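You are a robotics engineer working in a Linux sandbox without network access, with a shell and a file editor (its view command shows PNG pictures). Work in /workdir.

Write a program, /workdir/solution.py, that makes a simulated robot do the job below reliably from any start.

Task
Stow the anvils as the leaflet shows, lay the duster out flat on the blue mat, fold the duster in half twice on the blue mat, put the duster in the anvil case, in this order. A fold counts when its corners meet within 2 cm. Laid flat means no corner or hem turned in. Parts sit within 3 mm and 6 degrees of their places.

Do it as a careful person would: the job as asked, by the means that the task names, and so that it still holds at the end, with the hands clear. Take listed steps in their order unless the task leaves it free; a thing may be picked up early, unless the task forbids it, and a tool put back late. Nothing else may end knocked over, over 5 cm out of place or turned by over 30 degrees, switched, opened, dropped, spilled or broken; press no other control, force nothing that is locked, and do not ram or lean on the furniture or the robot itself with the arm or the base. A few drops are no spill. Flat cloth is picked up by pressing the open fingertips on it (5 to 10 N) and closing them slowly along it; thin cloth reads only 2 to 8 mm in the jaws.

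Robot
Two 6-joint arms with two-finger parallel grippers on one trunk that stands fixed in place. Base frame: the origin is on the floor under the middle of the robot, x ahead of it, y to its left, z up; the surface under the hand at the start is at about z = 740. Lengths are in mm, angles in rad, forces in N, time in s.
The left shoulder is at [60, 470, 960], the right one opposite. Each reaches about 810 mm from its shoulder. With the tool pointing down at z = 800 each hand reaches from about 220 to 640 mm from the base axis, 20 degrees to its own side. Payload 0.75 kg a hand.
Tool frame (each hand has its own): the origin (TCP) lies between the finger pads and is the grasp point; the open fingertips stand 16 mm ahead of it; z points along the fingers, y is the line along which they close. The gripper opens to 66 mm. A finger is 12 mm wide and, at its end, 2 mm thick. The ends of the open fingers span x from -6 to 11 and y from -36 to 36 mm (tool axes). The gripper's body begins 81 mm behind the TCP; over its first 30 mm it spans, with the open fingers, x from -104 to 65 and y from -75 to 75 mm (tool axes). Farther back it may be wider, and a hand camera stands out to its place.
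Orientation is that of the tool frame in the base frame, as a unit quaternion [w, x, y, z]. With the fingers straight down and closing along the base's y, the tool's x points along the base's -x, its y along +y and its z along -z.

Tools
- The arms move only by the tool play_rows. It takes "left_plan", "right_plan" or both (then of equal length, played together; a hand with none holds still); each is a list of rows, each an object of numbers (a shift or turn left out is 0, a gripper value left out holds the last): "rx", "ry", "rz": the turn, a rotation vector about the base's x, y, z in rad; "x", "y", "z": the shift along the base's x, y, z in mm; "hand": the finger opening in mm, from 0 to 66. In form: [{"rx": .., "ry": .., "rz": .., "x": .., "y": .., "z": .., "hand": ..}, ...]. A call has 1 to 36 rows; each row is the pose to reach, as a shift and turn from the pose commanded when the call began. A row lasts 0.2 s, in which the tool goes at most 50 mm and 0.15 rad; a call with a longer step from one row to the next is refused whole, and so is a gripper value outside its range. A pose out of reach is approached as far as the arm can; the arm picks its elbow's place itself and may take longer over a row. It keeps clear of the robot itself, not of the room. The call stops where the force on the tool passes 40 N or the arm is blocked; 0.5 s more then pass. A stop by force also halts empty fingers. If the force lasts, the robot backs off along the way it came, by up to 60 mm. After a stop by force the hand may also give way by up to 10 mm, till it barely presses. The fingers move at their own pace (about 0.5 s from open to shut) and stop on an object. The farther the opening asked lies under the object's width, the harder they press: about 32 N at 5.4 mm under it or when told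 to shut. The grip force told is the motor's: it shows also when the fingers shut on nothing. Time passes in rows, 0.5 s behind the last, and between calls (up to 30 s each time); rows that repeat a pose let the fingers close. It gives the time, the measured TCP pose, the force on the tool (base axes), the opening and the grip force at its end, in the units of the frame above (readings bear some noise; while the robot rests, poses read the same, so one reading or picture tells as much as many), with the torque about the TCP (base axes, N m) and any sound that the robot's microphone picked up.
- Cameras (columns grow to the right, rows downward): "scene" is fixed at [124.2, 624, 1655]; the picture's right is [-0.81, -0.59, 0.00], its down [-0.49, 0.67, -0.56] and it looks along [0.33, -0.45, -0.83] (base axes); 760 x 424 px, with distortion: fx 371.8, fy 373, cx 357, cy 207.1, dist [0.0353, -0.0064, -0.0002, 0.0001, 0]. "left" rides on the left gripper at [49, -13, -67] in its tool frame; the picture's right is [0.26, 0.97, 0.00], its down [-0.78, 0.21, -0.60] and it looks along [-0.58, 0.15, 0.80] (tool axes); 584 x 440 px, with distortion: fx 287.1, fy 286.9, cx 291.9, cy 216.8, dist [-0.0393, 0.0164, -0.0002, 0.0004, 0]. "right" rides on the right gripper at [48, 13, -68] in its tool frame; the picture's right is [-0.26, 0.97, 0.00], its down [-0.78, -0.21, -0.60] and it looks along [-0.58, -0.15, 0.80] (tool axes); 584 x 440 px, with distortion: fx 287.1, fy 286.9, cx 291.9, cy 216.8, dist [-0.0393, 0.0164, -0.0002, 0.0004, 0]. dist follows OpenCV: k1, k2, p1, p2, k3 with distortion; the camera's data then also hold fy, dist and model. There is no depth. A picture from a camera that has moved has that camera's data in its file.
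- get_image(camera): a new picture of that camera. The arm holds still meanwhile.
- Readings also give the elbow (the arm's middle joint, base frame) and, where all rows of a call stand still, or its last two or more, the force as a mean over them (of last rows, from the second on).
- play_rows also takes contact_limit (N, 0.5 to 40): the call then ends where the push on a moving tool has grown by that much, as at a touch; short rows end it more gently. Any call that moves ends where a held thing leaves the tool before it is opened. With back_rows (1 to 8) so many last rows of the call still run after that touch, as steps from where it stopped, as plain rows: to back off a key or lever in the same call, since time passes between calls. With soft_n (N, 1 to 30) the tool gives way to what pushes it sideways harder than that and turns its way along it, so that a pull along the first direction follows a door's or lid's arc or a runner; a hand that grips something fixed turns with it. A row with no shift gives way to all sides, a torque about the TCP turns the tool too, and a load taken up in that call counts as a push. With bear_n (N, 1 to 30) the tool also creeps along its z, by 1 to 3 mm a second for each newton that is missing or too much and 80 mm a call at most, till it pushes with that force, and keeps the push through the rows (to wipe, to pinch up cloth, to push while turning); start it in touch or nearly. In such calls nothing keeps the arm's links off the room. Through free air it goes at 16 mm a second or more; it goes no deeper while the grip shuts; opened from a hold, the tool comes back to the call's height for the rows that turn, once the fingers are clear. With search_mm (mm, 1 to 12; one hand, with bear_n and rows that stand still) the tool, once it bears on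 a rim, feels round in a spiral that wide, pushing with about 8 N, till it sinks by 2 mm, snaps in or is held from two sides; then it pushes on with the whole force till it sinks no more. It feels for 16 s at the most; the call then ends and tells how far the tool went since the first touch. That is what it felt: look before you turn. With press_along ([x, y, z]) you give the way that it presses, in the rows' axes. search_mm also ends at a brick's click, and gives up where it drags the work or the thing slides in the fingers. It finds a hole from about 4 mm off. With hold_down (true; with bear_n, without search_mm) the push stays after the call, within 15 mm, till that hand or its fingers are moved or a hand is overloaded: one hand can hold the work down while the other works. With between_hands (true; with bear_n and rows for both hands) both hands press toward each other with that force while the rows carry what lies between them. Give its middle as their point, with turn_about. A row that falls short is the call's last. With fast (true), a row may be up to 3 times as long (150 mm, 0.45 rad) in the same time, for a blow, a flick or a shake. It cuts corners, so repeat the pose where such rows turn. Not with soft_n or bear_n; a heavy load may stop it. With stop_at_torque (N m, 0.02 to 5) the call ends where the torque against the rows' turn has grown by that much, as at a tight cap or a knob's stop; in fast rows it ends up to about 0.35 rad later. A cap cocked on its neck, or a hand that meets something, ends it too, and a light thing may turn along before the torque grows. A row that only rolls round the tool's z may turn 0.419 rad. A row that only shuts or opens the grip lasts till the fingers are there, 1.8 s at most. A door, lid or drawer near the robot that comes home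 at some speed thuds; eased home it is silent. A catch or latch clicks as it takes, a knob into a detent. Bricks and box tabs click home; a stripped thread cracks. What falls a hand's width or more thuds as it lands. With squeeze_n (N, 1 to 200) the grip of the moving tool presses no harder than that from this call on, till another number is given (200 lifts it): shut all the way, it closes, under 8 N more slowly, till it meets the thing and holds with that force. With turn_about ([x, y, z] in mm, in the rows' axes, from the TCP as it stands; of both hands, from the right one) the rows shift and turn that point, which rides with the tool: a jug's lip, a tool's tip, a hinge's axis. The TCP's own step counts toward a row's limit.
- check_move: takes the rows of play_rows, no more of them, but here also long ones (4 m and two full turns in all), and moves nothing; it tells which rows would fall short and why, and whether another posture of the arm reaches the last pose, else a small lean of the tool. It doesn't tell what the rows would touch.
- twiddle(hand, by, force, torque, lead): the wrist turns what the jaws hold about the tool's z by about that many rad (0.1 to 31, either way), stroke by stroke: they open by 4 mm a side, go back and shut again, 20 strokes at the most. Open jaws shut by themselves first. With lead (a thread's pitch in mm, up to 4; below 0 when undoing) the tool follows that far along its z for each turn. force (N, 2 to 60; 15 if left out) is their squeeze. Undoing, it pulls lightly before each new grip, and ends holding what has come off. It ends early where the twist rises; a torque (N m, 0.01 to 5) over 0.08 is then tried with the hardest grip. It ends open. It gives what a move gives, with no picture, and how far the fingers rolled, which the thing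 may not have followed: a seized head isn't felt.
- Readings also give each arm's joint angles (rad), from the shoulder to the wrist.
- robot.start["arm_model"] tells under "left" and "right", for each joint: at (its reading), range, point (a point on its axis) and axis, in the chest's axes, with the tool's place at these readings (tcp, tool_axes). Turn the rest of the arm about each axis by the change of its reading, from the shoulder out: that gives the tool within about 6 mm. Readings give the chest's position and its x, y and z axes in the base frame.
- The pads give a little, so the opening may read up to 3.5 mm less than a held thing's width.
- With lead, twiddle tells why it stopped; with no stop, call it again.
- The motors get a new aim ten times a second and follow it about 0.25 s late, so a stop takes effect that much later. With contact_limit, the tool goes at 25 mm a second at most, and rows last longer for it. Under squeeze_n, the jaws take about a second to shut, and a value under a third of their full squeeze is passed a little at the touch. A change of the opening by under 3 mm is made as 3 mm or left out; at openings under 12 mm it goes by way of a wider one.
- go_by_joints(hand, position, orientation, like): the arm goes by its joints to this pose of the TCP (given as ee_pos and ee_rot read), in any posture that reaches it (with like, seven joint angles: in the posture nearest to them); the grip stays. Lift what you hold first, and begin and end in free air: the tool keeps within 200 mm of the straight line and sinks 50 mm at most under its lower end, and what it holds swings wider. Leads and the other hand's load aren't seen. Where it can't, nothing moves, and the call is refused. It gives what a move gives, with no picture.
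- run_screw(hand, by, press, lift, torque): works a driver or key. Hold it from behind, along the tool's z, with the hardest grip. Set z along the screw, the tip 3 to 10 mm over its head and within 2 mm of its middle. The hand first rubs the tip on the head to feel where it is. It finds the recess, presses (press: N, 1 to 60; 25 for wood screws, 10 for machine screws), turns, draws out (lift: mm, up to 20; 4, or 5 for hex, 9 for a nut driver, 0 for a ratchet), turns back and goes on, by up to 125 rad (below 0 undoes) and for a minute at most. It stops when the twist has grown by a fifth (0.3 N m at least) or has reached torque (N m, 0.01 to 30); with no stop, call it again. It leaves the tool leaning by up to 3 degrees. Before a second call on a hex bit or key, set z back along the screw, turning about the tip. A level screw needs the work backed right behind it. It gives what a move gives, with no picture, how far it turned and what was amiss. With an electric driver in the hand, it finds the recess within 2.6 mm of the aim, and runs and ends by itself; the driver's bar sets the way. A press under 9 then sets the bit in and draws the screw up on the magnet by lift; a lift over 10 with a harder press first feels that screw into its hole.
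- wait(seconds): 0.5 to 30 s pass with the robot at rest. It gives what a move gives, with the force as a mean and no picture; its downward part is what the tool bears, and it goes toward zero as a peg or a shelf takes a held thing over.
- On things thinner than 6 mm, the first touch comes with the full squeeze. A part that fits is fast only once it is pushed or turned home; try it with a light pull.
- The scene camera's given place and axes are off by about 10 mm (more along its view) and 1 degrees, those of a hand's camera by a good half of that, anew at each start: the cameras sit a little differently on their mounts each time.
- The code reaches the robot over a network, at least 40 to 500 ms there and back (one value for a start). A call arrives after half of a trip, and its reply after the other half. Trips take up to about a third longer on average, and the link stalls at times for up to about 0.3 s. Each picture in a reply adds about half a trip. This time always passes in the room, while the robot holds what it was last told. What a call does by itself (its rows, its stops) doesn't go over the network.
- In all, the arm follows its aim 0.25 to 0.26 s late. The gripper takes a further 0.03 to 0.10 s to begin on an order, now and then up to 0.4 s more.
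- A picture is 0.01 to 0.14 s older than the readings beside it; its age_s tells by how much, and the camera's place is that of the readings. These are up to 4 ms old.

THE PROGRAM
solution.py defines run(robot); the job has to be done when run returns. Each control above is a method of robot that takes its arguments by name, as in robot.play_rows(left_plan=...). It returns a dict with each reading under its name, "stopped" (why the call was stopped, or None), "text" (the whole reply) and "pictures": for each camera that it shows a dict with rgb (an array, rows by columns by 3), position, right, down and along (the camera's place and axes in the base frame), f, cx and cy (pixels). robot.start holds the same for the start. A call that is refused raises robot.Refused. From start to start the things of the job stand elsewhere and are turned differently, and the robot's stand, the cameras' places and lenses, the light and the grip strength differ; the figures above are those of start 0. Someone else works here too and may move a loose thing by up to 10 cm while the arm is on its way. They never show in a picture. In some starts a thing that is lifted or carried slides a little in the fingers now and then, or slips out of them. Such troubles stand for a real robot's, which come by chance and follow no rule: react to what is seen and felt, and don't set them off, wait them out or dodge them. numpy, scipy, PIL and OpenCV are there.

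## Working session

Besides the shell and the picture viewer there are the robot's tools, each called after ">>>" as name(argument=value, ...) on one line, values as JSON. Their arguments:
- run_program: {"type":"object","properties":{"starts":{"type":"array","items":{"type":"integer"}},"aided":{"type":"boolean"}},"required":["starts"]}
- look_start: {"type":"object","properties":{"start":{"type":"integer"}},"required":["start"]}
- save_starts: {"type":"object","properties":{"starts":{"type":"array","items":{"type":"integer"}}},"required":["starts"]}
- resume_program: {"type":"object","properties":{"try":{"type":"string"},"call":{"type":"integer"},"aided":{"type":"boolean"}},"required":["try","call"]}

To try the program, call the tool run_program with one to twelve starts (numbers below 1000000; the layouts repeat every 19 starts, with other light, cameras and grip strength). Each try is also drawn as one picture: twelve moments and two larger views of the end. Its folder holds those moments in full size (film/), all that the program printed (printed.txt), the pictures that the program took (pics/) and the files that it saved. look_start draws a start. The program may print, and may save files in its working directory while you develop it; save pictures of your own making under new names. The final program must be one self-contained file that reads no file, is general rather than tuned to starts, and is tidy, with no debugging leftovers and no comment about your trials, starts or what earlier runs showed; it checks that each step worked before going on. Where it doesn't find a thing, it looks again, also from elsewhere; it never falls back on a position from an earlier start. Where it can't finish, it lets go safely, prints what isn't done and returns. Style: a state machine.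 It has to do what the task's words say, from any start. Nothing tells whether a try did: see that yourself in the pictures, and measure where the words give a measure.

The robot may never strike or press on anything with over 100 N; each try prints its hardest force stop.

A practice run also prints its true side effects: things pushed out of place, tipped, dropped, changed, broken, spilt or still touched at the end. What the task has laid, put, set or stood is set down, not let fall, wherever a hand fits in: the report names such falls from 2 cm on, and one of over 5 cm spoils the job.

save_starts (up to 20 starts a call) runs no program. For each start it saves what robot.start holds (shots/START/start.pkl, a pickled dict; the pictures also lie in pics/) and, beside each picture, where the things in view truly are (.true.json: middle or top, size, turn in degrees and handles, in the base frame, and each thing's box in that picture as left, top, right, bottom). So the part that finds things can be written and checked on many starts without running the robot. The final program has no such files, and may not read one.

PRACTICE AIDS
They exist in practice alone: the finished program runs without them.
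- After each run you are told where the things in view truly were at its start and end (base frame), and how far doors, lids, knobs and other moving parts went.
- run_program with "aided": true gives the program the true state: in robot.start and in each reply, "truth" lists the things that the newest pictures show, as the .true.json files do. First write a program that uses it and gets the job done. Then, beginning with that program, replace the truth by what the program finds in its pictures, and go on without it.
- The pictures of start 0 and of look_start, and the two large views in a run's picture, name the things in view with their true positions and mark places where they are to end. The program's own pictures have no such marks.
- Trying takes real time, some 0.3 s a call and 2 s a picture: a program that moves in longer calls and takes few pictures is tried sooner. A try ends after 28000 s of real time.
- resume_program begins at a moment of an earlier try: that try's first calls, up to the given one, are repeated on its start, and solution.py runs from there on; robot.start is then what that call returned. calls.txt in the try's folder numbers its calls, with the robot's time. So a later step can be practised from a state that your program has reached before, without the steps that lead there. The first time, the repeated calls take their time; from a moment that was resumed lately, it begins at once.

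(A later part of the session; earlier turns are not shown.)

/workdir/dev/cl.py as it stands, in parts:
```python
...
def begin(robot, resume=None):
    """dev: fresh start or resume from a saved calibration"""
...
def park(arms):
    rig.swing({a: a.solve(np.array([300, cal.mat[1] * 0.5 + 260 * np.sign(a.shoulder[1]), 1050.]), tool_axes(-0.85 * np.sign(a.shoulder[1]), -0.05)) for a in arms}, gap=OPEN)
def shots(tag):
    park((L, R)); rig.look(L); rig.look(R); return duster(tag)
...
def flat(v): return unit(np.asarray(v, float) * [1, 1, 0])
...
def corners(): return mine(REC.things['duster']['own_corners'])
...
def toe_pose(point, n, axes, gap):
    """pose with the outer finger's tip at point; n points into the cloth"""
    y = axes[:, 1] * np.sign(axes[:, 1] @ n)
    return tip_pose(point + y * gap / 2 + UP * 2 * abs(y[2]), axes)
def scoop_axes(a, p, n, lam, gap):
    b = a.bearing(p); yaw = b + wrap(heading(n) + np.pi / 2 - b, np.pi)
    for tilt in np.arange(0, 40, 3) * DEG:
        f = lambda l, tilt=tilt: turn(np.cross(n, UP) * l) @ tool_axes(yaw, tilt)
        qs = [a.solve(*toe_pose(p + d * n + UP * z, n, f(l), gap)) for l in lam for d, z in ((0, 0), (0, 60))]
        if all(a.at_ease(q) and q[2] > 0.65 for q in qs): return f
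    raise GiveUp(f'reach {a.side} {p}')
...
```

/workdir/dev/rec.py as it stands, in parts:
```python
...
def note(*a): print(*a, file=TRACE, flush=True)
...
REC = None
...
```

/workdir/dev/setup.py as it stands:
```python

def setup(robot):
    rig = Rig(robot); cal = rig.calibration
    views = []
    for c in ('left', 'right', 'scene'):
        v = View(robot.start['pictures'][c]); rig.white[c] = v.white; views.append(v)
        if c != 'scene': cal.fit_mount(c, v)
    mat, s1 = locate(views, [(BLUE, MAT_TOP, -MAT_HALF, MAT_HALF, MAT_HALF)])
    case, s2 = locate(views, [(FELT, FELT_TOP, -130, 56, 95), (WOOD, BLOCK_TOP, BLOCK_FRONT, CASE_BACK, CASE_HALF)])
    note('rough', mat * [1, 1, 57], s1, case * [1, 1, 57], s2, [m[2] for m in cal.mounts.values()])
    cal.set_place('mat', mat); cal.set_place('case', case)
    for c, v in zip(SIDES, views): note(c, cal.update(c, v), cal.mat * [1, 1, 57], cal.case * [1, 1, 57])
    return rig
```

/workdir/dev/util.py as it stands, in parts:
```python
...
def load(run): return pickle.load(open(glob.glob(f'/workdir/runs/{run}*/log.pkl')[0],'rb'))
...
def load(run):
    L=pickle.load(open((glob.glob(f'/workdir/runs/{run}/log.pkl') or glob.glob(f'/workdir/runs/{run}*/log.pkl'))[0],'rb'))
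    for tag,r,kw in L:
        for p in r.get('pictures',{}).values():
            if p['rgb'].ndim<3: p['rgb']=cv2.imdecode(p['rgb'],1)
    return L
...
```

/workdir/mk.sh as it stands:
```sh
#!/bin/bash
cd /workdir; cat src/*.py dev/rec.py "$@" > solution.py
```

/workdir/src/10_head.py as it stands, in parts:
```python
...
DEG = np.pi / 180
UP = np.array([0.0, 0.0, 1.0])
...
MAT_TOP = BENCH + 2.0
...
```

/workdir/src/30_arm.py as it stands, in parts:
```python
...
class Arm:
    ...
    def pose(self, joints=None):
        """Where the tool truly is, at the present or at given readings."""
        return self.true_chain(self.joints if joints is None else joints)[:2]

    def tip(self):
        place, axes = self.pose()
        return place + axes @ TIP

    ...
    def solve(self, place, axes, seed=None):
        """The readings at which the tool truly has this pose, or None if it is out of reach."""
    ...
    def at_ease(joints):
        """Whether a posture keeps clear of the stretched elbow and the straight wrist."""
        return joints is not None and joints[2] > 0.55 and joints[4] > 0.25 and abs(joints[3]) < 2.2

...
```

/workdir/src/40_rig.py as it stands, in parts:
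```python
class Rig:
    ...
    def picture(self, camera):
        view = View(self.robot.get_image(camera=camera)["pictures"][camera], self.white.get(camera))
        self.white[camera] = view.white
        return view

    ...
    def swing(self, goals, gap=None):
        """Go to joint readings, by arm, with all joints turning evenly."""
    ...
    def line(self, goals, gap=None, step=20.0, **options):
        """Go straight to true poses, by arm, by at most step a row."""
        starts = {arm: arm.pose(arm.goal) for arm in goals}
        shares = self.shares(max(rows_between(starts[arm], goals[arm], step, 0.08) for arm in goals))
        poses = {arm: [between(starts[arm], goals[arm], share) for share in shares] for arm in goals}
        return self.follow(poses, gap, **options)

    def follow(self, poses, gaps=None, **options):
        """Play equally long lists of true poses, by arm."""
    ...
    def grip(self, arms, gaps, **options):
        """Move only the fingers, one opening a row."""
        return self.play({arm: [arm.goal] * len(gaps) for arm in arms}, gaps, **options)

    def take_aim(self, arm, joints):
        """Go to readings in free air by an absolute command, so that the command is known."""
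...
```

```bash
cd /workdir && cat dev/e9.py dev/e8.py dev/res.py dev/util.py tr.sh show.py last.py zoom.py; ./tr.sh 015 | cut -c1-260 | head -90
```

```text
def main(robot):
    begin(robot); C = shots('start'); var = int(robot.start['left_ee_pos'][1] * 10) % 2
    if L.distance(C[3]) > 625:
        def tipgrip(C):
            p = inset(C, 3, 12); b = R.bearing(p); return hold(R, p, b + wrap(heading(p - C[3]) + np.pi / 2 - b, np.pi))
        H = grab({R: tipgrip}, 44)
        x = np.clip(C[3][0] - 50, 330, 380); e = np.array([x, max(C[3][1] + 10, 470 - np.sqrt(640**2 - (x - 60)**2)), MAT_TOP + 26])
        H = carry(H, moved(H, (-5, 10, 22)), {R: hold(R, e, 25 * DEG)})
        release(H, 56); C = shots('dragged')
    j = 2
    H = grab({L: lambda C: hem(L, C, 3, j), R: lambda C: hem(R, C, j, 3)})
    c = min(75, cal.mat[1] + 35) if cal.mat[1] > 0 else np.clip(-72, cal.mat[1] - 45, cal.mat[1] + 38); rot = wrap(-np.pi / 2 - heading(C[j] - C[3])); yaws = {a: H[a][1] + rot for a in H}
    w = 133
    def both(x, z, w=w): return {L: hold(L, (x, c + w, MAT_TOP + z), yaws[L]), R: hold(R, (x, c - w, MAT_TOP + z), yaws[R])}
    H = carry(H, moved(H, (0, 0, 40))); note('gaps', L.gap, R.gap, w)
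    H = carry(H, both(380, 250, 125), both(300, 290)); duster('hang'); note(L.force, R.force, L.tip(), R.tip())
    H = carry(H, both(295, 260), both(320, 215), both(420, 125), both(510, 50), both(556, 22)); duster('laid')
    release(H, 56); C = overview('released', c)
    near = sorted(np.argsort(C[:, 0])[:2], key=lambda i: -C[i][1]); far = sorted(np.argsort(C[:, 0])[2:], key=lambda i: -C[i][1])
    H = grab({L: lambda C: hem(L, C, *near), R: lambda C: hem(R, C, *near[::-1])})
    ey = flat(C[near[0]] - C[near[1]]); ex = np.cross(ey, UP)
    def arc(s, z):
        out = {}
        for a, i, sg in zip((L, R), far, (1, -1)):
            end = at_height(C[far].mean(0) + sg * 132 * ey + ex * ((C[i] - C[far].mean(0)) @ ex - 26), MAT_TOP)
            out[a] = hold(a, H0[a][0] + (end - H0[a][0]) * s + UP * z, H0[a][1])
        return out
    H0 = H; H = carry(H, arc(0.1, 25), arc(0.45, 72), arc(0.65, 76), arc(1, 20)); duster('fold 1')
    release(H, 56); C = overview('released', c)
    note('MISS', length((C[near] - C[far])[:, :2]))
    a = L if c > 0 else R; k = 0 if c > 0 else 1
    closeup(a, C.mean(0) - 65 * ex, 250)
    P = np.array([(C[near[i]] + C[far[i]]) / 2 for i in (k, 1 - k)]); way = flat(P[1] - P[0]); back = np.cross(UP, way); back *= -np.sign(back[0])
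    edge = C[far[k]]
    H0 = H = grab({a: lambda C: hold(a, at_height(edge + 45 * back + 14 * way, MAT_TOP + 1), heading(-back), True)}, 48)
    end = at_height(P[1] + 45 * back - 34 * way, MAT_TOP)
    def arc2(s, z): return {a: hold(a, H0[a][0] + (end - H0[a][0]) * s + UP * z, H0[a][1])}
    H = carry(H, arc2(0.1, 25), arc2(0.45, 68), arc2(0.65, 72), arc2(1, 24)); duster('fold 2')
    release(H, 66); park((a,)); closeup(L, P[1] + 70 * back - 70 * way); C = duster('released')
    note('MISS', length((C[:, None] - C)[..., :2]).max())
    mid = mine(REC.things['duster']['centre']); p = at_height(mid + (0, 68 - 14, 0), MAT_TOP + 3)
    H = grab({L: lambda C: hold(L, p, heading(-back), True)}, 48)
    def tray(y, z): return {L: hold(L, to_base(cal.case, (-37, y, FELT_TOP + z)), 0)}
    H = carry(H, moved(H, (0, -25, 70)), moved(H, (0, -30, 170)), tray(-60, 165)); duster('over')
    H = carry(H, tray(-60, 115), tray(-30, 75), tray(40, 22)); duster('in')
    release(H, 66); closeup(L, to_base(cal.case, (-37, 0, 0))); C = duster('released')
    note('MISS', length((C[:, None] - C)[..., :2]).max())
VAR = dict(a=dict(lam=(6, 14), opening=32, push=12), b=dict(lam=(12, 18), opening=28, push=14), c=dict(lam=(22, 22), opening=24, push=18), d=dict(lam=(48, 48), opening=16, push=3, first=25, rows=2))
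def main(robot):
    begin(robot); C = shots('start'); k = int(abs(robot.things['duster']['centre'][0]))
    for i, j in ((3, 0), (0, 3), (1, 0), (2, 3), (0, 1), (3, 2), (1, 2), (2, 1)):
        C = corners()
        if C[i][2] < 740 or C[i][1] < cal.mat[1] - 440 or C[i][0] < 272: continue
        k += 1; v = 'abcd'[k % 4]
        e = flat(C[j] - C[i]); n = np.cross(UP, e); n *= np.sign(n @ (C.mean(0) - C[i]))
        if v == 'd' and (C[i][0] < 330 or n @ toward(R.bearing(C[i])) < 0): v = 'abc'[k % 3]; k -= 1
        p = C[i] - 6 * n + 13 * e; p[2] = MAT_TOP - 2 * (p[1] < cal.mat[1] - 200)
        try: scoop({R: (p, n)}, **VAR[v])
        except GiveUp as x: note(x); continue
        g1 = R.gap; shift([R], UP * 45); g2 = R.gap; rig.picture('right'); m = REC.n(); lifted = corners()[i] - R.tip()
        shift([R], -UP * 25 - 15 * (n + e)); rig.grip([R], [50]); shift([R], UP * 70 - 10 * n); rig.picture('right')
        C2 = corners(); t = REC.things['duster']
        note('RESULT', v, 'DCBA'[i], 'gaps', g1, g2, 'tip rel', np.array([lifted @ n, lifted @ e, lifted[2]]), 'diag %.0f -> %.0f' % (length(C[i] - C[i - 2]), length(C2[i] - C2[i - 2])), 'z %.0f' % C2[i][2], t['top_z'], t['lies_open'], R.aim_known, 'pics', m, REC.n())
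import sys,base64,zlib; sys.path.insert(0,'/workdir/dev')
from util import *
L=load(sys.argv[1]); X=extra(sys.argv[1]); n=int(sys.argv[2]); d=dict(X[n])
st=dict(X.get('start') or L[0][1]); st.pop('pictures',None); d['start']=st
d['white']={**X.get('white',{}),**{x['side']:x['white'] for k,x in X.items() if isinstance(k,int)}}
open('/workdir/tmp/resume.py','w').write('\nimport base64, zlib\nRESUME = pickle.loads(zlib.decompress(base64.b64decode(%r)))\n'%base64.b64encode(zlib.compress(pickle.dumps(d))))
import pickle,cv2,numpy as np,glob,json,sys
def load(run): return pickle.load(open(glob.glob(f'/workdir/runs/{run}*/log.pkl')[0],'rb'))
def pics(log,cam=None):
    out=[]
    for tag,r,cmd in log:
        for c,p in r.get('pictures',{}).items():
            if cam in(None,c): out.append((tag,c,p,r))
    return out
def sheet(ims,name,cols=3,labels=None,scale=1):
    ims=[cv2.resize(np.ascontiguousarray(i),None,fx=scale,fy=scale,interpolation=cv2.INTER_CUBIC if scale>1 else cv2.INTER_AREA) for i in ims]
    h=max(i.shape[0] for i in ims); w=max(i.shape[1] for i in ims)
    rows=(len(ims)+cols-1)//cols
    S=np.zeros((rows*h,cols*w,3),np.uint8)
    for k,i in enumerate(ims):
        if i.ndim==2: i=np.dstack([i]*3)
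        y,x=k//cols*h,k%cols*w
        S[y:y+i.shape[0],x:x+i.shape[1]]=i[:,:,::-1]
        cv2.putText(S,str(labels[k] if labels else k),(x+5,y+18),0,0.55,(255,0,255),2)
    cv2.imwrite(name,S)
def load(run):
    L=pickle.load(open((glob.glob(f'/workdir/runs/{run}/log.pkl') or glob.glob(f'/workdir/runs/{run}*/log.pkl'))[0],'rb'))
    for tag,r,kw in L:
        for p in r.get('pictures',{}).values():
            if p['rgb'].ndim<3: p['rgb']=cv2.imdecode(p['rgb'],1)
    return L
def extra(run): return pickle.load(open((glob.glob(f'/workdir/runs/{run}/extra.pkl') or glob.glob(f'/workdir/runs/{run}*/extra.pkl'))[0],'rb'))
#!/bin/bash
for d in runs/$1*; do echo "== $d"; tail -n +${2:-4} $d/trace.txt | grep -v '^  File\|^    \|^Trace' | sed 's/ {}$//; s/duster //; s/, /,/g' | cut -c1-${3:-150}; done
import sys; sys.path.insert(0,'/workdir/dev')
from util import *
# show.py scale cols run[:from[:to[:cam]]] ...
ims=[];lab=[]
for a in sys.argv[3:]:
    a=a.split(':'); L=load(a[0])
    if len(a)>1 and ',' in a[1]: sel=[int(x) for x in a[1].split(',') if x]
    else: sel=range(int(a[1]) if len(a)>1 else 1,min(len(L),int(a[2])+1 if len(a)>2 else 9999))
    for n in sel:
        for c,p in L[n][1].get('pictures',{}).items():
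            if len(a)>3 and c!=a[3]: continue
            im=p['rgb']
            if c=='scene':
                X=np.array([450,0,800])-p['position']; u=p['cx']+p['f']*(X@p['right'])/(X@p['along']); v=p['cy']+p['f']*(X@p['down'])/(X@p['along']); s=p['f']/(X@p['along'])*1.6
                im=cv2.warpAffine(im,np.array([[s,0,u-292*s],[0,s,v-220*s]]),(584,440),flags=cv2.WARP_INVERSE_MAP|cv2.INTER_CUBIC)
            ims.append(im); lab.append(f"{a[0].split('start')[-1]}:{n}{c[0]}")
sheet(ims,'/workdir/tmp/a.png',int(sys.argv[2]),lab,float(sys.argv[1]))
import sys; sys.path.insert(0,'/workdir/dev')
from util import *
# last.py run scale indices
ims=[];lab=[];idx=[int(x) for x in sys.argv[3].split(',')]
for d in sorted(glob.glob(f'/workdir/runs/{sys.argv[1]}*')):
    L=load(d.split('/')[-1]); P=[(n,c,p) for n,(t,r,k) in enumerate(L) for c,p in r.get('pictures',{}).items() if c!='scene']
    for i in idx:
        n,c,p=P[max(i,-len(P))]; ims.append(p['rgb']); lab.append(f"{d.split('start')[-1]}:{n}{c[0]}")
sheet(ims,'/workdir/tmp/a.png',int(sys.argv[4]) if len(sys.argv)>4 else len(idx),lab,float(sys.argv[2]))
import sys; sys.path.insert(0,'/workdir/dev')
from util import *
# zoom.py run size cols start:n ...
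ims=[];lab=[];S=int(sys.argv[2]);Ls={}
for a in sys.argv[4:]:
    s,ns=a.split(':')
    L=load(f'{sys.argv[1]}_start{s}')
    for n in ns.split(','):
        im=list(L[int(n)][1]['pictures'].values())[0]['rgb']; f=im.astype(float)+4
        m=(f[...,2]/f[...,1]<0.5)&(f[...,1]>70)&(f[...,0]/f[...,1]<1.35)
        k,l,st,_=cv2.connectedComponentsWithStats(m.astype(np.uint8)); x,y,w,h,_=st[1+st[1:,4].argmax()]
        sc=max(w,h*1.25)*1.12/S
        ims.append(cv2.warpAffine(im,np.array([[sc,0,x+w/2-S/2*sc],[0,sc,y+h/2-S*0.4*sc]]),(S,int(S*.8)),flags=cv2.WARP_INVERSE_MAP|cv2.INTER_CUBIC)); lab.append(f'{s}:{n}')
sheet(ims,'/workdir/tmp/a.png',int(sys.argv[3]),lab)
== runs/015_start0
[13] start [[300,-338,741],[570,-421,742],[658,-152,743],[390,-69,743]] 744.0 1.0 gaps 65.9 65.9
   pinch right err [-1.1  0.3  1.4] f 7.9 ff 2.0 end [-0.8  1.3  2.4] f 8.1 t 1.8 GAP 0.0
RESULT b A gaps 0.0 0.0 tip rel [ -5.8 -11.  -47.3] diag 396 -> 394 z 743 744.0 1.0 True pics 18 22
   pinch right err [-0.6 -1.   1.1] f 16.6 ff 4.8 end [1.2 1.9 1.6] f 8.9 t 1.8 GAP 0.0
RESULT c D gaps 0.0 0.0 tip rel [-10.5 -10.9 -44.4] diag 403 -> 400 z 741 744.0 1.0 True pics 28 32
reach right [ 647.2 -142.2  742. ]
   pinch right err [-1.9 -1.6  0.8] f 13.5 ff 2.0 end [-1.5 -0.6  1. ] f 4.6 t 1.8 GAP 0.0
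RESULT b D gaps 0.0 0.0 tip rel [ -6.4 -15.8 -46.1] diag 400 -> 400 z 741 744.0 1.0 True pics 37 41
   pinch right err [-2.1 -0.5  2.3] f 7.6 ff 2.0 end [-0.7  1.4  2.8] f 4.5 t 1.8 GAP 0.0
<run_path>.GiveUp: a pose is out of the right arm's reach

== runs/015_start10
[13] start [[398,-434,741],[677,-392,742],[640,-112,743],[362,-153,743]] 744.0 1.0 gaps 66.0 66.0
   pinch right err [-2.4 -1.1  1.4] f 10.6 ff 2.0 end [-0.4  0.2  2.1] f 0.0 t 1.9 GAP 0.0
RESULT b A gaps 0.0 0.0 tip rel [ -4.8  -8.6 -46.4] diag 396 -> 392 z 743 744.0 1.0 True pics 18 22
reach right [ 391.  -422.1  740. ]
   pinch right err [-2.2 -0.3  0.8] f 9.9 ff 2.0 end [0.2 0.6 1.9] f 5.2 t 1.9 GAP 0.0
<run_path>.GiveUp: a pose is out of the right arm's reach

== runs/015_start12
[13] start [[339,-555,741],[621,-557,742],[628,-274,743],[346,-271,743]] 744.0 1.0 gaps 66.0 66.0
   pinch right err [-1.7  0.   1. ] f 14.6 ff 5.8 end [-5.7  1.6  1.5] f 22.8 t 2.1 GAP 0.0
RESULT c A gaps 0.0 0.0 tip rel [-11.9 -12.3 -44.8] diag 397 -> 395 z 743 744.0 1.0 True pics 19 23
reach right [ 333.5 -541.5  740. ]
   pinch right err [-1.5 -0.2 -1.2] f 7.5 ff 6.7 end [ 1.2 -2.4  2.6] f 8.3 t 2.0 GAP 1.8
RESULT a C gaps 1.8 1.8 tip rel [ -3.6 -11.4  14. ] diag 395 -> 390 z 723 745.0 1.0 True pics 29 33
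   pinch right err [-1.8  1.4  2.4] f 8.1 ff 2.0 end [ 1.6 -4.3  2.6] f 5.2 t 2.1 GAP 1.4
<run_path>.GiveUp: a pose is out of the right arm's reach

== runs/015_start15
[13] start [[260,-389,741],[530,-471,741],[617,-201,743],[348,-119,743]] 744.0 1.0 gaps 66.0 66.0
   pinch right err [-1.8 -2.3  1.8] f 10.8 ff 2.0 end [-1.1  2.9  2.5] f 7.5 t 1.8 GAP 0.0
RESULT c A gaps 0.0 0.0 tip rel [-10.3 -11.9 -46.1] diag 397 -> 394 z 743 744.0 1.0 True pics 18 22
   pinch right err [ 0.9 -0.2  2.1] f 7.6 ff 2.0 end [0.8 0.6 3.4] f 5.8 t 1.8 GAP 1.5
<run_path>.GiveUp: a pose is out of the right arm's reach

== runs/015_start16
[13] start [[319,-430,741],[597,-478,741],[648,-199,743],[371,-151,743]] 744.0 1.0 gaps 65.9 65.9
   pinch right err [-1.7 -0.6  1. ] f 10.1 ff 3.5 end [-1.7  0.6  1.7] f 9.7 t 1.8 GAP 0.0
RESULT b A gaps 0.0 0.0 tip rel [ -4.4  -8.9 -44. ] diag 397 -> 393 z 743 744.0 1.0 True pics 19 23
reach right [ 315.3 -416.3  740. ]
a pose is out of the right arm's reach
   pinch right err [-2.2 -0.4  0.4] f 8.3 ff 2.0 end [-0.6  0.2  1.1] f 5.9 t 1.7 GAP 0.0
RESULT b D gaps 0.0 0.0 tip rel [ -4.5 -37.8 -45.3] diag 403 -> 162 z 741 781.0 0.65 True pics 33 37
   pinch right err [-1.8  1.1  2.3] f 8.3 ff 2.0 end [1.5 1.  2.5] f 4.5 t 1.8 GAP 0.0
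RESULT b A gaps 0.0 0.0 tip rel [ -2.7 -13.5 -46.2] diag 360 -> 361 z 743 783.0 0.65 True pics 42 46
   pinch right err [-0.  -1.5  2.6] f 9.7 ff 2.0 end [1.1 0.7 2.9] f 5.5 t 1.8 GAP 0.0
RESULT b B gaps 0.0 0.0 tip rel [  3.5 -18.1 -32.7] diag 164 -> 164 z 757 781.0 0.65 True pics 51 55
== runs/015_start5
[13] start [[285,-546,741],[566,-539,742],[566,-256,743],[285,-262,743]] 744.0 1.0 gaps 65.9 65.9
   pinch right err [-1.6 -0.9 -1. ] f 11.6 ff 7.5 end [ 1.5 -1.8  0.7] f 8.4 t 2.0 GAP 8.2
RESULT a A gaps 8.2 2.1 tip rel [ -1.4 -10.1  -4.5] diag 395 -> 382 z 741 752.0 1.0 True pics 20 24
   pinch right err [-1.  -1.9  2.1] f 9.2 ff 2.0 end [ 0.4 -2.2  2.2] f 5.8 t 2.0 GAP 0.0
RESULT b C gaps 0.0 0.0 tip rel [ -5.5 -13.1 -45.4] diag 382 -> 381 z 742 752.0 1.0 True pics 29 33
   pinch right err [-1.  -0.7  2.7] f 7.9 ff 2.0 end [1.9 2.6 4.4] f -0.3 t 2.1 GAP 0.0
RESULT c B gaps 0.0 0.0 tip rel [ -9.1 -13.2 -46.4] diag 400 -> 398 z 743 752.0 1.0 True pics 38 42
   pinch right err [-1.2 -1.9  2.7] f 9.5 ff 2.0 end [ 0.7 -1.4  2.8] f 1.0 t 2.0 GAP 0.0
RESULT c C gaps 0.0 0.0 tip rel [ -8.5 -11.1 -47. ] diag 381 -> 380 z 741 752.0 1.0 True pics 47 51
   pinch right err [-1.9  0.6  3.4] f 8.1 ff 2.0 end [ 1.3 -0.   3.4] f 0.0 t 2.1 GAP 0.0
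<run_path>.GiveUp: a pose is out of the right arm's reach
```

View /workdir/start0/pics/000_scene.png

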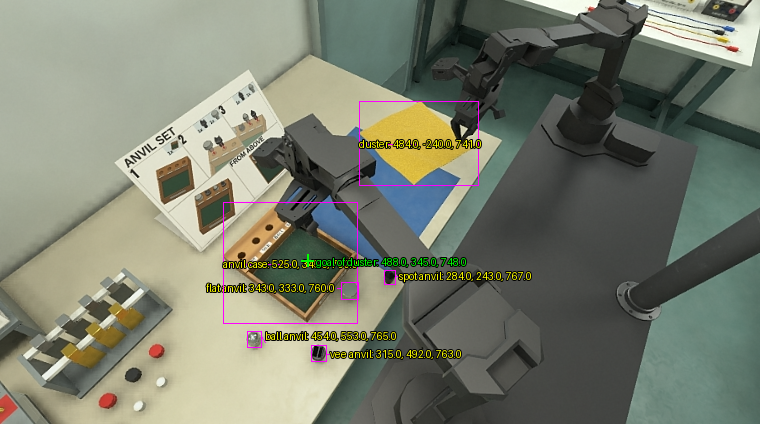

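```bash
cd /workdir && python3 last.py 015 0.8 -2,-1 4; for s in 0 10 12 15 5; do echo == $s; grep -A12 Traceback runs/015_start$s/trace.txt | cut -c1-200 | head -8; done; cat runs/015_start12/calls.txt | tail -8; ls runs/015_start12 runs/015_start12/film
```

```text
== 0
Traceback (most recent call last):
  File "solution.py", line 760, in run
    try: main(REC)
         ~~~~^^^^^
  File "solution.py", line 922, in main
    shift([R], -UP * 25 - 15 * (n + e)); rig.grip([R], [50]); shift([R], UP * 70 - 10 * n); rig.picture('right')
                                                              ~~~~~^^^^^^^^^^^^^^^^^^^^^^^
  File "solution.py", line 908, in shift
== 10
Traceback (most recent call last):
  File "solution.py", line 760, in run
    try: main(REC)
         ~~~~^^^^^
  File "solution.py", line 922, in main
    shift([R], -UP * 25 - 15 * (n + e)); rig.grip([R], [50]); shift([R], UP * 70 - 10 * n); rig.picture('right')
    ~~~~~^^^^^^^^^^^^^^^^^^^^^^^^^^^^^^
  File "solution.py", line 908, in shift
== 12
Traceback (most recent call last):
  File "solution.py", line 760, in run
    try: main(REC)
         ~~~~^^^^^
  File "solution.py", line 922, in main
    shift([R], -UP * 25 - 15 * (n + e)); rig.grip([R], [50]); shift([R], UP * 70 - 10 * n); rig.picture('right')
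    ~~~~~^^^^^^^^^^^^^^^^^^^^^^^^^^^^^^
  File "solution.py", line 908, in shift
== 15
Traceback (most recent call last):
  File "solution.py", line 760, in run
    try: main(REC)
         ~~~~^^^^^
  File "solution.py", line 922, in main
    shift([R], -UP * 25 - 15 * (n + e)); rig.grip([R], [50]); shift([R], UP * 70 - 10 * n); rig.picture('right')
    ~~~~~^^^^^^^^^^^^^^^^^^^^^^^^^^^^^^
  File "solution.py", line 908, in shift
== 5
Traceback (most recent call last):
  File "solution.py", line 760, in run
    try: main(REC)
         ~~~~^^^^^
  File "solution.py", line 922, in main
    shift([R], -UP * 25 - 15 * (n + e)); rig.grip([R], [50]); shift([R], UP * 70 - 10 * n); rig.picture('right')
    ~~~~~^^^^^^^^^^^^^^^^^^^^^^^^^^^^^^
  File "solution.py", line 908, in shift
31 53.2 s play_rows
32 55.2 s play_rows
33 55.5 s get_image
34 58.8 s play_rows
35 61.1 s play_rows
36 63.2 s play_rows
37 65.0 s play_rows
38 65.3 s get_image
runs/015_start12:
calls.txt
extra.pkl
film
film.png
log.pkl
pics
printed.txt
solution.py
trace.txt

runs/015_start12/film:
00_0s.png
01_7s.png
02_14s.png
03_20s.png
04_26s.png
05_32s.png
06_42s.png
07_48s.png
08_53s.png
09_59s.png
10_65s.png
11_66s.png
```

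View /workdir/tmp/a.png

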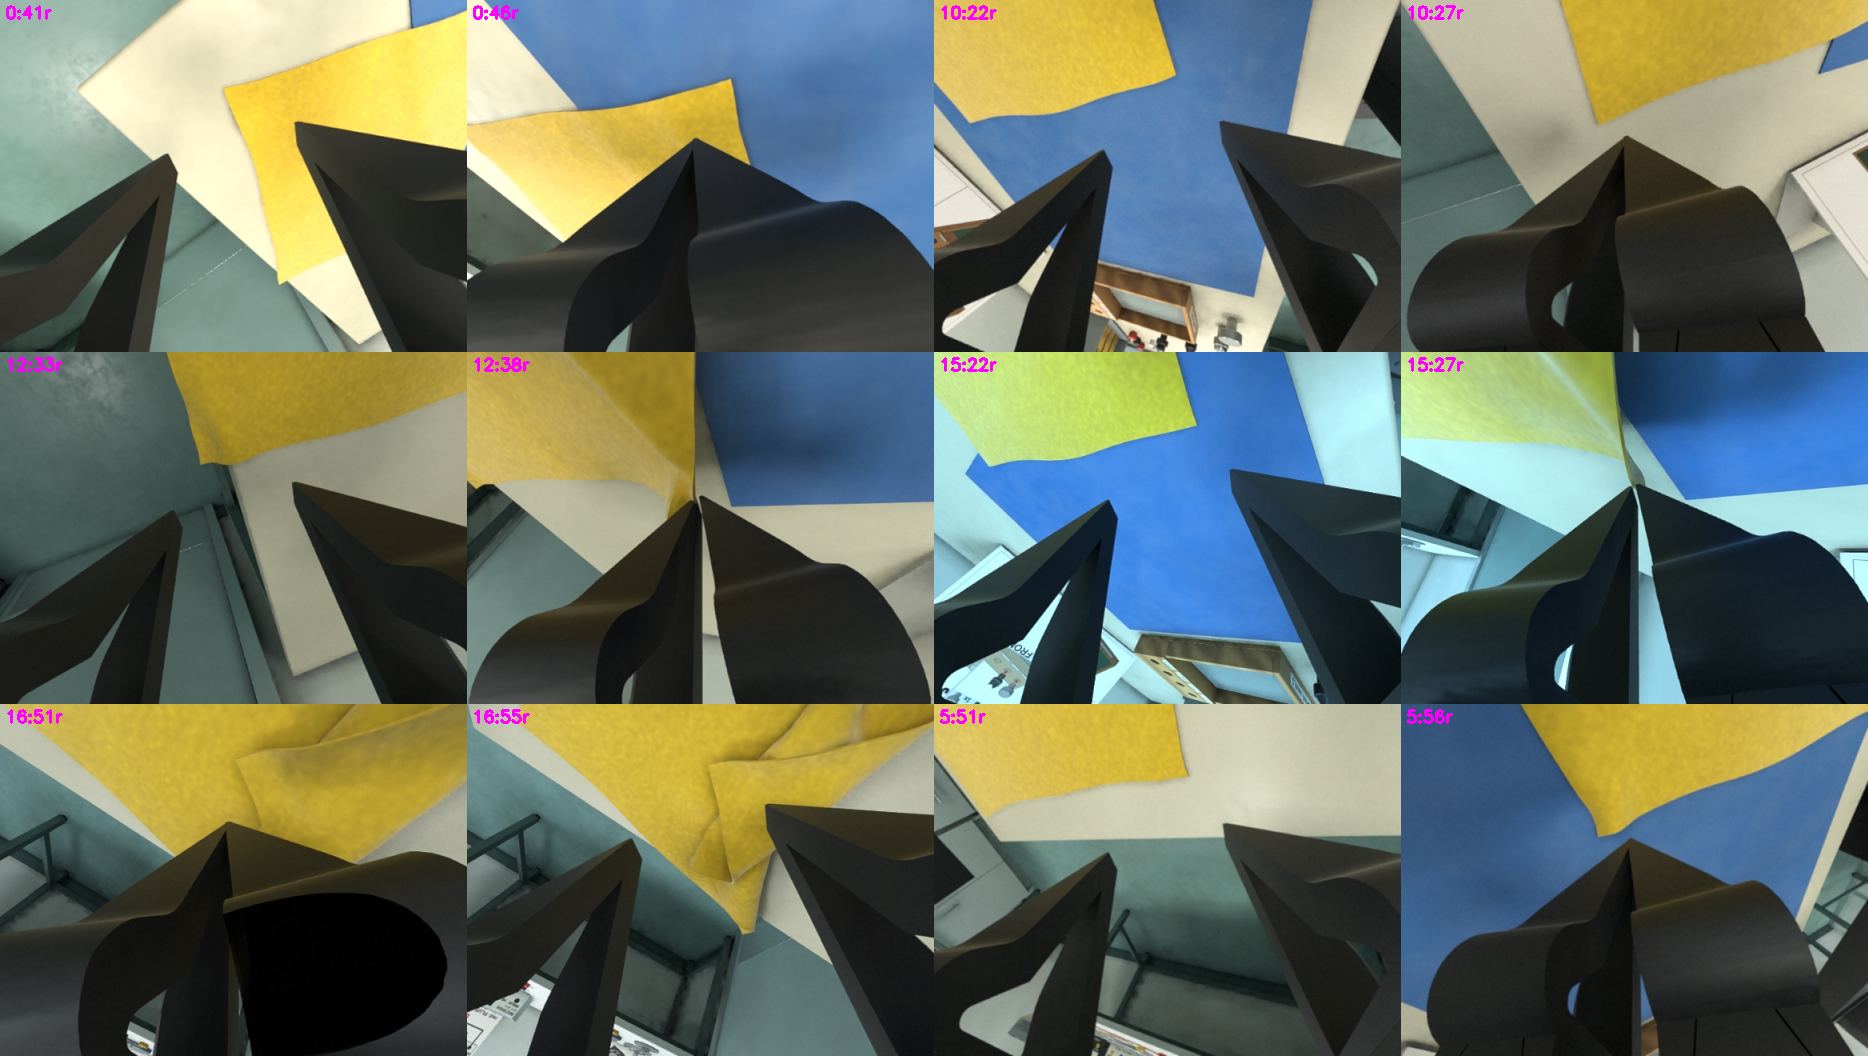

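```bash
cd /workdir && cat > tmp/q.py <<'E'
import sys; sys.path.insert(0,'dev')
from util import *
for s in (0,10,12,15,5,16):
    L=load(f'015_start{s}')
    out=[]
    for n,(t,r,k) in enumerate(L):
        if t=='play_rows' and 'right_plan' in k:
            h=[x.get('hand') for x in k['right_plan']]
            if h[-1]==0 and h[0]: out.append((n,h[0],len(h),r['right_finger_gap']))
    print(s,out)
E
python3 tmp/q.py; python3 -c "import mujoco; print(mujoco.__version__)"; pip list 2>/dev/null | head -40
```

```text
0 [(16, 21.0, 6, 0.0), (26, 18.0, 6, 0.0), (35, 21.0, 6, 0.0), (44, 21.0, 6, 0.0)]
10 [(16, 21.0, 6, 0.0), (25, 21.0, 6, 0.0)]
12 [(17, 18.0, 6, 0.0), (27, 24.0, 6, 1.8), (36, 21.0, 6, 1.4)]
15 [(16, 18.0, 6, 0.0), (25, 21.0, 6, 1.5)]
5 [(18, 24.0, 6, 8.2), (27, 21.0, 6, 0.0), (36, 18.0, 6, 0.0), (45, 18.0, 6, 0.0), (54, 18.0, 6, 0.0)]
16 [(17, 21.0, 6, 0.0), (31, 21.0, 6, 0.0), (40, 21.0, 6, 0.0), (49, 21.0, 6, 0.0)]
3.10.0
```

```bash
cd /workdir && cat > dev/e10.py <<'E'
def touch(P, arms, press=5):
    for a in arms:
        if not a.aim_known: rig.swing({a: a.solve(*P(a, 60))}); rig.take_aim(a, a.solve(*P(a, 60)))
    for a in arms: a.press = 2
    Z = {a: 1 for a in arms}
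    rig.line({a: P(a, 1) for a in arms}, step=10)
    for k in range(5):
        weak = [a for a in arms if a.force[2] - 3.5 < press - 1]
        if not weak: break
        for a in weak: a.press += press - (a.force[2] - 3.5); Z[a] -= 1
        rig.follow({a: [P(a, Z[a])] for a in weak})
    return Z
def main(robot):
    begin(robot); C = shots('start'); k = int(abs(robot.things['duster']['centre'][0])); a = R
    for i, j in ((3, 0), (0, 3), (0, 1), (1, 0), (2, 3)):
        C = corners()
        if C[i][2] < 740 or C[i][1] < cal.mat[1] - 425 or C[i][0] < 280: continue
        e = flat(C[j] - C[i]); n = np.cross(UP, e); n *= np.sign(n @ (C.mean(0) - C[i]))
        p = C[i] - 8 * n + 14 * e; p[2] = MAT_TOP - 2 * (p[1] < cal.mat[1] - 200)
        k += 1; gap = 50
        for lam in ([55, 40, 20, 4], [40, 20, 4], [55, 4])[k % 3]:
            if lam > 25 and p[0] - 130 * n[0] < 200: continue
            try: F = scoop_axes(a, p, n, [lam * DEG], gap); axes = F(lam * DEG)
            except GiveUp: continue
            if all(a.at_ease(a.solve(*toe_pose(p + 35 * n + UP * z, n, axes, g))) for z in (0, 60) for g in (0, gap)): break
        else: continue
        P = lambda a, z, d=0, g=gap: toe_pose(p + UP * z + n * d, n, axes, g)
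        rig.swing({a: a.solve(*P(a, 60))}, gap=gap)
        Z = touch(P, [a])[a]; f0 = a.force[2]; out = []
        for d in range(5, 36, 5):
            rig.follow({a: [P(a, Z, d - 2.5), P(a, Z, d)]}); c = corners()[i] - C[i]; out.append('%d:%.0f/%.0f' % ((a.pose()[0] - P(a, 0)[0]) @ n - 8, c @ n, c[2]))
        f1 = a.force[2]; rig.picture('right'); m = REC.n()
        G = [40, 30, 20, 10, 0, 0, 0]; rig.follow({a: [P(a, Z, 35, g) for g in G]}, G); a.press = 0
        rig.line({a: P(a, 45, 35, 0)}); c = corners()[i] - a.tip()
        note('RESULT', lam, 'DCBA'[i], 'tilt %.0f' % (axes[2, 0] * 57), 'f', f0, f1, ' '.join(out), 'gap', a.gap, np.array([c @ n, c[2]]), m)
        rig.line({a: P(a, 12, 10, 0)}); rig.grip([a], [20]); rig.line({a: P(a, 60, -20, 20)}); park([a])
E
./mk.sh dev/setup.py dev/cl.py dev/e10.py
```

```text
(no output)
```

>>> run_program(starts=[0,10,16,7], aided=true)

```text
start 0: the program ran to its end; ended at 112 s after 78 calls; force stops 4, the hardest at 47 N; side effects: ac cloth is still touched; picture: runs/016_start0/film.png
truly, at the start (base frame, mm): flat anvil middle [343.0, 333.0, 760.0], turned -102.0 degrees; vee anvil middle [315.0, 492.0, 763.0], turned 25.0 degrees; ball anvil middle [454.0, 553.0, 765.0], turned -93.0 degrees; spot anvil middle [284.0, 243.0, 767.0], turned -85.0 degrees; duster middle [484.0, -240.0, 741.0], its own corners [[300.0, -336.0, 741.0], [569.0, -420.0, 742.0], [658.0, -151.0, 743.0], [390.0, -67.0, 743.0]], 100% lying open; blue mat top [485.0, 25.0, 742.0], turned -90.0 degrees; anvil case top [488.0, 345.0, 748.0], turned -90.0 degrees; anvil case middle [525.0, 345.0, 760.0], turned -90.0 degrees
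truly, at the end (base frame, mm): flat anvil middle [343.0, 333.0, 760.0], turned -102.0 degrees; vee anvil middle [315.0, 492.0, 763.0], turned 25.0 degrees; ball anvil middle [454.0, 553.0, 765.0], turned -93.0 degrees; spot anvil middle [284.0, 243.0, 767.0], turned -85.0 degrees; duster middle [478.0, -224.0, 753.0], its own corners [[332.0, -357.0, 741.0], [613.0, -360.0, 742.0], [608.0, -151.0, 801.0], [360.0, -105.0, 743.0]], 88% lying open; blue mat top [485.0, 25.0, 742.0], turned -90.0 degrees; anvil case top [488.0, 345.0, 748.0], turned -90.0 degrees; anvil case middle [525.0, 345.0, 760.0], turned -90.0 degrees
n.py", line 682, in follow
    raise GiveUp(f"a pose is out of the {arm.side} arm's reach")
<run_path>.GiveUp: a pose is out of the right arm's reach

real 177 s, cpu 2 s

start 10: the program ran to its end; ended at 68 s after 43 calls; force stops 3, the hardest at 53 N; side effects: none; picture: runs/016_start10/film.png
truly, at the start (base frame, mm): flat anvil middle [314.0, 291.0, 760.0], turned 90.0 degrees; vee anvil middle [487.0, 513.0, 763.0], turned -97.0 degrees; ball anvil middle [331.0, 349.0, 765.0], turned -163.0 degrees; spot anvil middle [402.0, 444.0, 767.0], turned 95.0 degrees; duster middle [520.0, -275.0, 741.0], its own corners [[395.0, -440.0, 741.0], [674.0, -402.0, 742.0], [641.0, -121.0, 743.0], [362.0, -158.0, 743.0]], 100% lying open; blue mat top [485.0, -25.0, 742.0], turned -90.0 degrees; anvil case top [488.0, 295.0, 748.0], turned -90.0 degrees; anvil case middle [525.0, 295.0, 760.0], turned -90.0 degrees
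truly, at the end (base frame, mm): flat anvil middle [314.0, 291.0, 760.0], turned 90.0 degrees; vee anvil middle [487.0, 513.0, 763.0], turned -97.0 degrees; ball anvil middle [331.0, 349.0, 765.0], turned -163.0 degrees; spot anvil middle [402.0, 444.0, 767.0], turned 95.0 degrees; duster middle [522.0, -275.0, 742.0], its own corners [[407.0, -438.0, 741.0], [675.0, -401.0, 742.0], [641.0, -121.0, 743.0], [365.0, -164.0, 746.0]], 100% lying open; blue mat top [485.0, -25.0, 742.0], turned -90.0 degrees; anvil case top [488.0, 295.0, 748.0], turned -90.0 degrees; anvil case middle [525.0, 295.0, 760.0], turned -90.0 degrees
n.py", line 682, in follow
    raise GiveUp(f"a pose is out of the {arm.side} arm's reach")
<run_path>.GiveUp: a pose is out of the right arm's reach

real 95 s, cpu 2 s

start 16: the program ran to its end; ended at 110 s after 78 calls; force stops 1, the hardest at 40 N; side effects: ac cloth is still touched; picture: runs/016_start16/film.png
truly, at the start (base frame, mm): flat anvil middle [348.0, 309.0, 760.0], turned -92.0 degrees; vee anvil middle [470.0, 465.0, 763.0], turned -107.0 degrees; ball anvil middle [310.0, 400.0, 765.0], turned -49.0 degrees; spot anvil middle [354.0, 219.0, 767.0], turned -111.0 degrees; duster middle [484.0, -308.0, 741.0], its own corners [[316.0, -428.0, 741.0], [594.0, -475.0, 741.0], [645.0, -196.0, 743.0], [368.0, -149.0, 743.0]], 100% lying open; blue mat top [485.0, -25.0, 742.0], turned -90.0 degrees; anvil case top [488.0, 295.0, 748.0], turned -90.0 degrees; anvil case middle [525.0, 295.0, 760.0], turned -90.0 degrees
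truly, at the end (base frame, mm): flat anvil middle [348.0, 309.0, 760.0], turned -92.0 degrees; vee anvil middle [470.0, 465.0, 763.0], turned -107.0 degrees; ball anvil middle [310.0, 400.0, 765.0], turned -49.0 degrees; spot anvil middle [354.0, 219.0, 767.0], turned -111.0 degrees; duster middle [480.0, -285.0, 748.0], its own corners [[342.0, -431.0, 741.0], [621.0, -421.0, 742.0], [606.0, -198.0, 785.0], [349.0, -150.0, 743.0]], 95% lying open; blue mat top [485.0, -25.0, 742.0], turned -90.0 degrees; anvil case top [488.0, 295.0, 748.0], turned -90.0 degrees; leaflet middle [836.0, 122.0, 873.0], turned -85.0 degrees; anvil case middle [525.0, 295.0, 760.0], turned -90.0 degrees
n.py", line 682, in follow
    raise GiveUp(f"a pose is out of the {arm.side} arm's reach")
<run_path>.GiveUp: a pose is out of the right arm's reach

real 178 s, cpu 2 s

start 7: the program ran to its end; ended at 105 s after 61 calls; force stops 0; side effects: none; picture: runs/016_start7/film.png
truly, at the start (base frame, mm): flat anvil middle [291.0, 264.0, 760.0], turned -109.0 degrees; vee anvil middle [445.0, 455.0, 763.0], turned -130.0 degrees; ball anvil middle [340.0, 328.0, 765.0], turned 49.0 degrees; spot anvil middle [307.0, 194.0, 767.0], turned -101.0 degrees; duster middle [468.0, -336.0, 740.0], its own corners [[348.0, -487.0, 708.0], [625.0, -459.0, 742.0], [584.0, -179.0, 743.0], [306.0, -224.0, 743.0]], 100% lying open; blue mat top [485.0, -25.0, 742.0], turned -90.0 degrees; anvil case top [488.0, 295.0, 748.0], turned -90.0 degrees; anvil case middle [525.0, 295.0, 760.0], turned -90.0 degrees; red terminal nut middle [620.0, 645.0, 751.0], turned 90.0 degrees; brass test panel middle [697.0, 630.0, 810.0], turned -90.0 degrees; end cap middle [560.0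, 680.0, 749.0], turned 90.0 degrees
truly, at the end (base frame, mm): flat anvil middle [291.0, 264.0, 760.0], turned -109.0 degrees; vee anvil middle [445.0, 455.0, 763.0], turned -130.0 degrees; ball anvil middle [340.0, 328.0, 765.0], turned 49.0 degrees; spot anvil middle [307.0, 194.0, 767.0], turned -101.0 degrees; duster middle [452.0, -324.0, 743.0], its own corners [[364.0, -494.0, 708.0], [625.0, -408.0, 747.0], [540.0, -186.0, 743.0], [283.0, -240.0, 741.0]], 96% lying open; blue mat top [485.0, -25.0, 742.0], turned -90.0 degrees; anvil case top [488.0, 295.0, 748.0], turned -90.0 degrees; anvil case middle [525.0, 295.0, 760.0], turned -90.0 degrees
real 182 s, cpu 2 s
```

```bash
cd /workdir && ./tr.sh 016 5 220
```

```text
== runs/016_start0
RESULT 55 A tilt -0 f 9.8 13.8 -9:0/0 -8:0/0 -7:0/0 -6:0/0 -4:0/0 0:0/0 6:6/0 gap 2.7 [ 5.9 -7.2] 23
  [34] play_rows stopped in row 2 (right hand): the force on the tool passed its limit at 40 N (the readings are from after the stop); the commanded pose is now the measured one
RESULT 20 D tilt -0 f 10.0 3.1 -9:0/0 -8:0/0 -9:0/0 13:0/0 18:0/0 24:0/0 29:0/0 gap 0.0 [-29.1 -47.2] 39
  [52] play_rows stopped in row 2 (right hand): the force on the tool passed its limit at 47 N (the readings are from after the stop); the commanded pose is now the measured one
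  [53] play_rows stopped in row 2 (right hand): the force on the tool passed its limit at 47 N (the readings are from after the stop); the commanded pose is now the measured one
RESULT 40 D tilt -0 f 15.7 4.2 -8:0/0 -9:0/0 -8:0/0 14:12/0 18:16/1 23:21/0 27:31/0 gap 3.5 [ 1.5 -8.8] 58
  [77] play_rows stopped in row 7 (right hand): the force on the tool passed its limit at 40 N (the readings are from after the stop); the commanded pose is now the measured one
RESULT 4 B tilt -18 f 7.8 -4.2 -5:0/0 -2:1/0 1:4/0 7:7/2 10:12/1 15:15/0 20:21/0 gap 2.7 [ 1.  -2.2] 76
<run_path>.GiveUp: a pose is out of the right arm's reach

== runs/016_start10
  [18] play_rows stopped in row 2 (right hand): the force on the tool passed its limit at 40 N (the readings are from after the stop); the commanded pose is now the measured one
RESULT 55 A tilt 0 f 10.5 4.1 -8:0/0 -6:0/0 -5:0/0 13:15/5 19:21/4 24:6/3 29:6/3 gap 0.0 [-22.4 -48.3] 23
  [35] play_rows stopped in row 2 (right hand): the force on the tool passed its limit at 41 N (the readings are from after the stop); the commanded pose is now the measured one
  [36] play_rows stopped in row 2 (right hand): the force on the tool passed its limit at 53 N (the readings are from after the stop); the commanded pose is now the measured one
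RESULT 20 D tilt -14 f 27.0 3.4 -11:0/0 -11:0/0 -9:0/0 17:17/4 23:23/4 27:28/3 32:34/3 gap 0.0 [-21.8 -50.3] 41
<run_path>.GiveUp: a pose is out of the right arm's reach

== runs/016_start16
RESULT 55 A tilt -0 f 11.4 17.7 -9:0/0 -9:0/0 -7:0/0 -5:0/0 -2:0/0 0:1/0 2:3/0 gap 2.6 [-1.6 -1.5] 24
  [36] play_rows stopped in row 2 (right hand): the force on the tool passed its limit at 40 N (the readings are from after the stop); the commanded pose is now the measured one
  [42] play_rows stopped in row 3 (right hand): the held thing left the tool; the commanded pose is now the measured one
RESULT 4 D tilt 0 f 7.9 1.9 -8:0/0 -8:0/0 -7:1/0 -2:6/0 18:17/0 23:22/0 27:27/1 gap 0.0 [-13.4 -31.5] 40
RESULT 40 D tilt -0 f 10.1 10.3 -9:0/0 -8:0/0 -8:0/0 11:8/0 13:11/0 13:11/0 13:11/0 gap 0.0 [-28.4 -44.5] 59
RESULT 4 B tilt -12 f 10.1 -2.5 -5:0/0 -4:0/0 0:2/0 3:3/2 7:7/1 10:11/0 15:14/0 gap 7.7 [ 2.2 -4. ] 76
<run_path>.GiveUp: a pose is out of the right arm's reach

== runs/016_start7
RESULT 20 A tilt -0 f 10.1 17.2 -9:0/0 -8:0/0 3:1/0 5:2/0 10:7/0 19:16/0 20:16/0 gap 8.3 [-0.  -8.9] 23
RESULT 4 C tilt 0 f 9.5 -3.3 -8:0/0 3:2/0 4:3/0 10:9/0 13:12/0 13:12/0 27:26/0 gap 2.2 [-2.9 -0.1] 39
RESULT 55 B tilt -12 f 8.9 -5.3 -8:0/0 -6:0/0 2:5/4 3:5/4 6:7/2 9:10/2 13:17/1 gap 7.6 [ 11.5 -12.1] 55
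```

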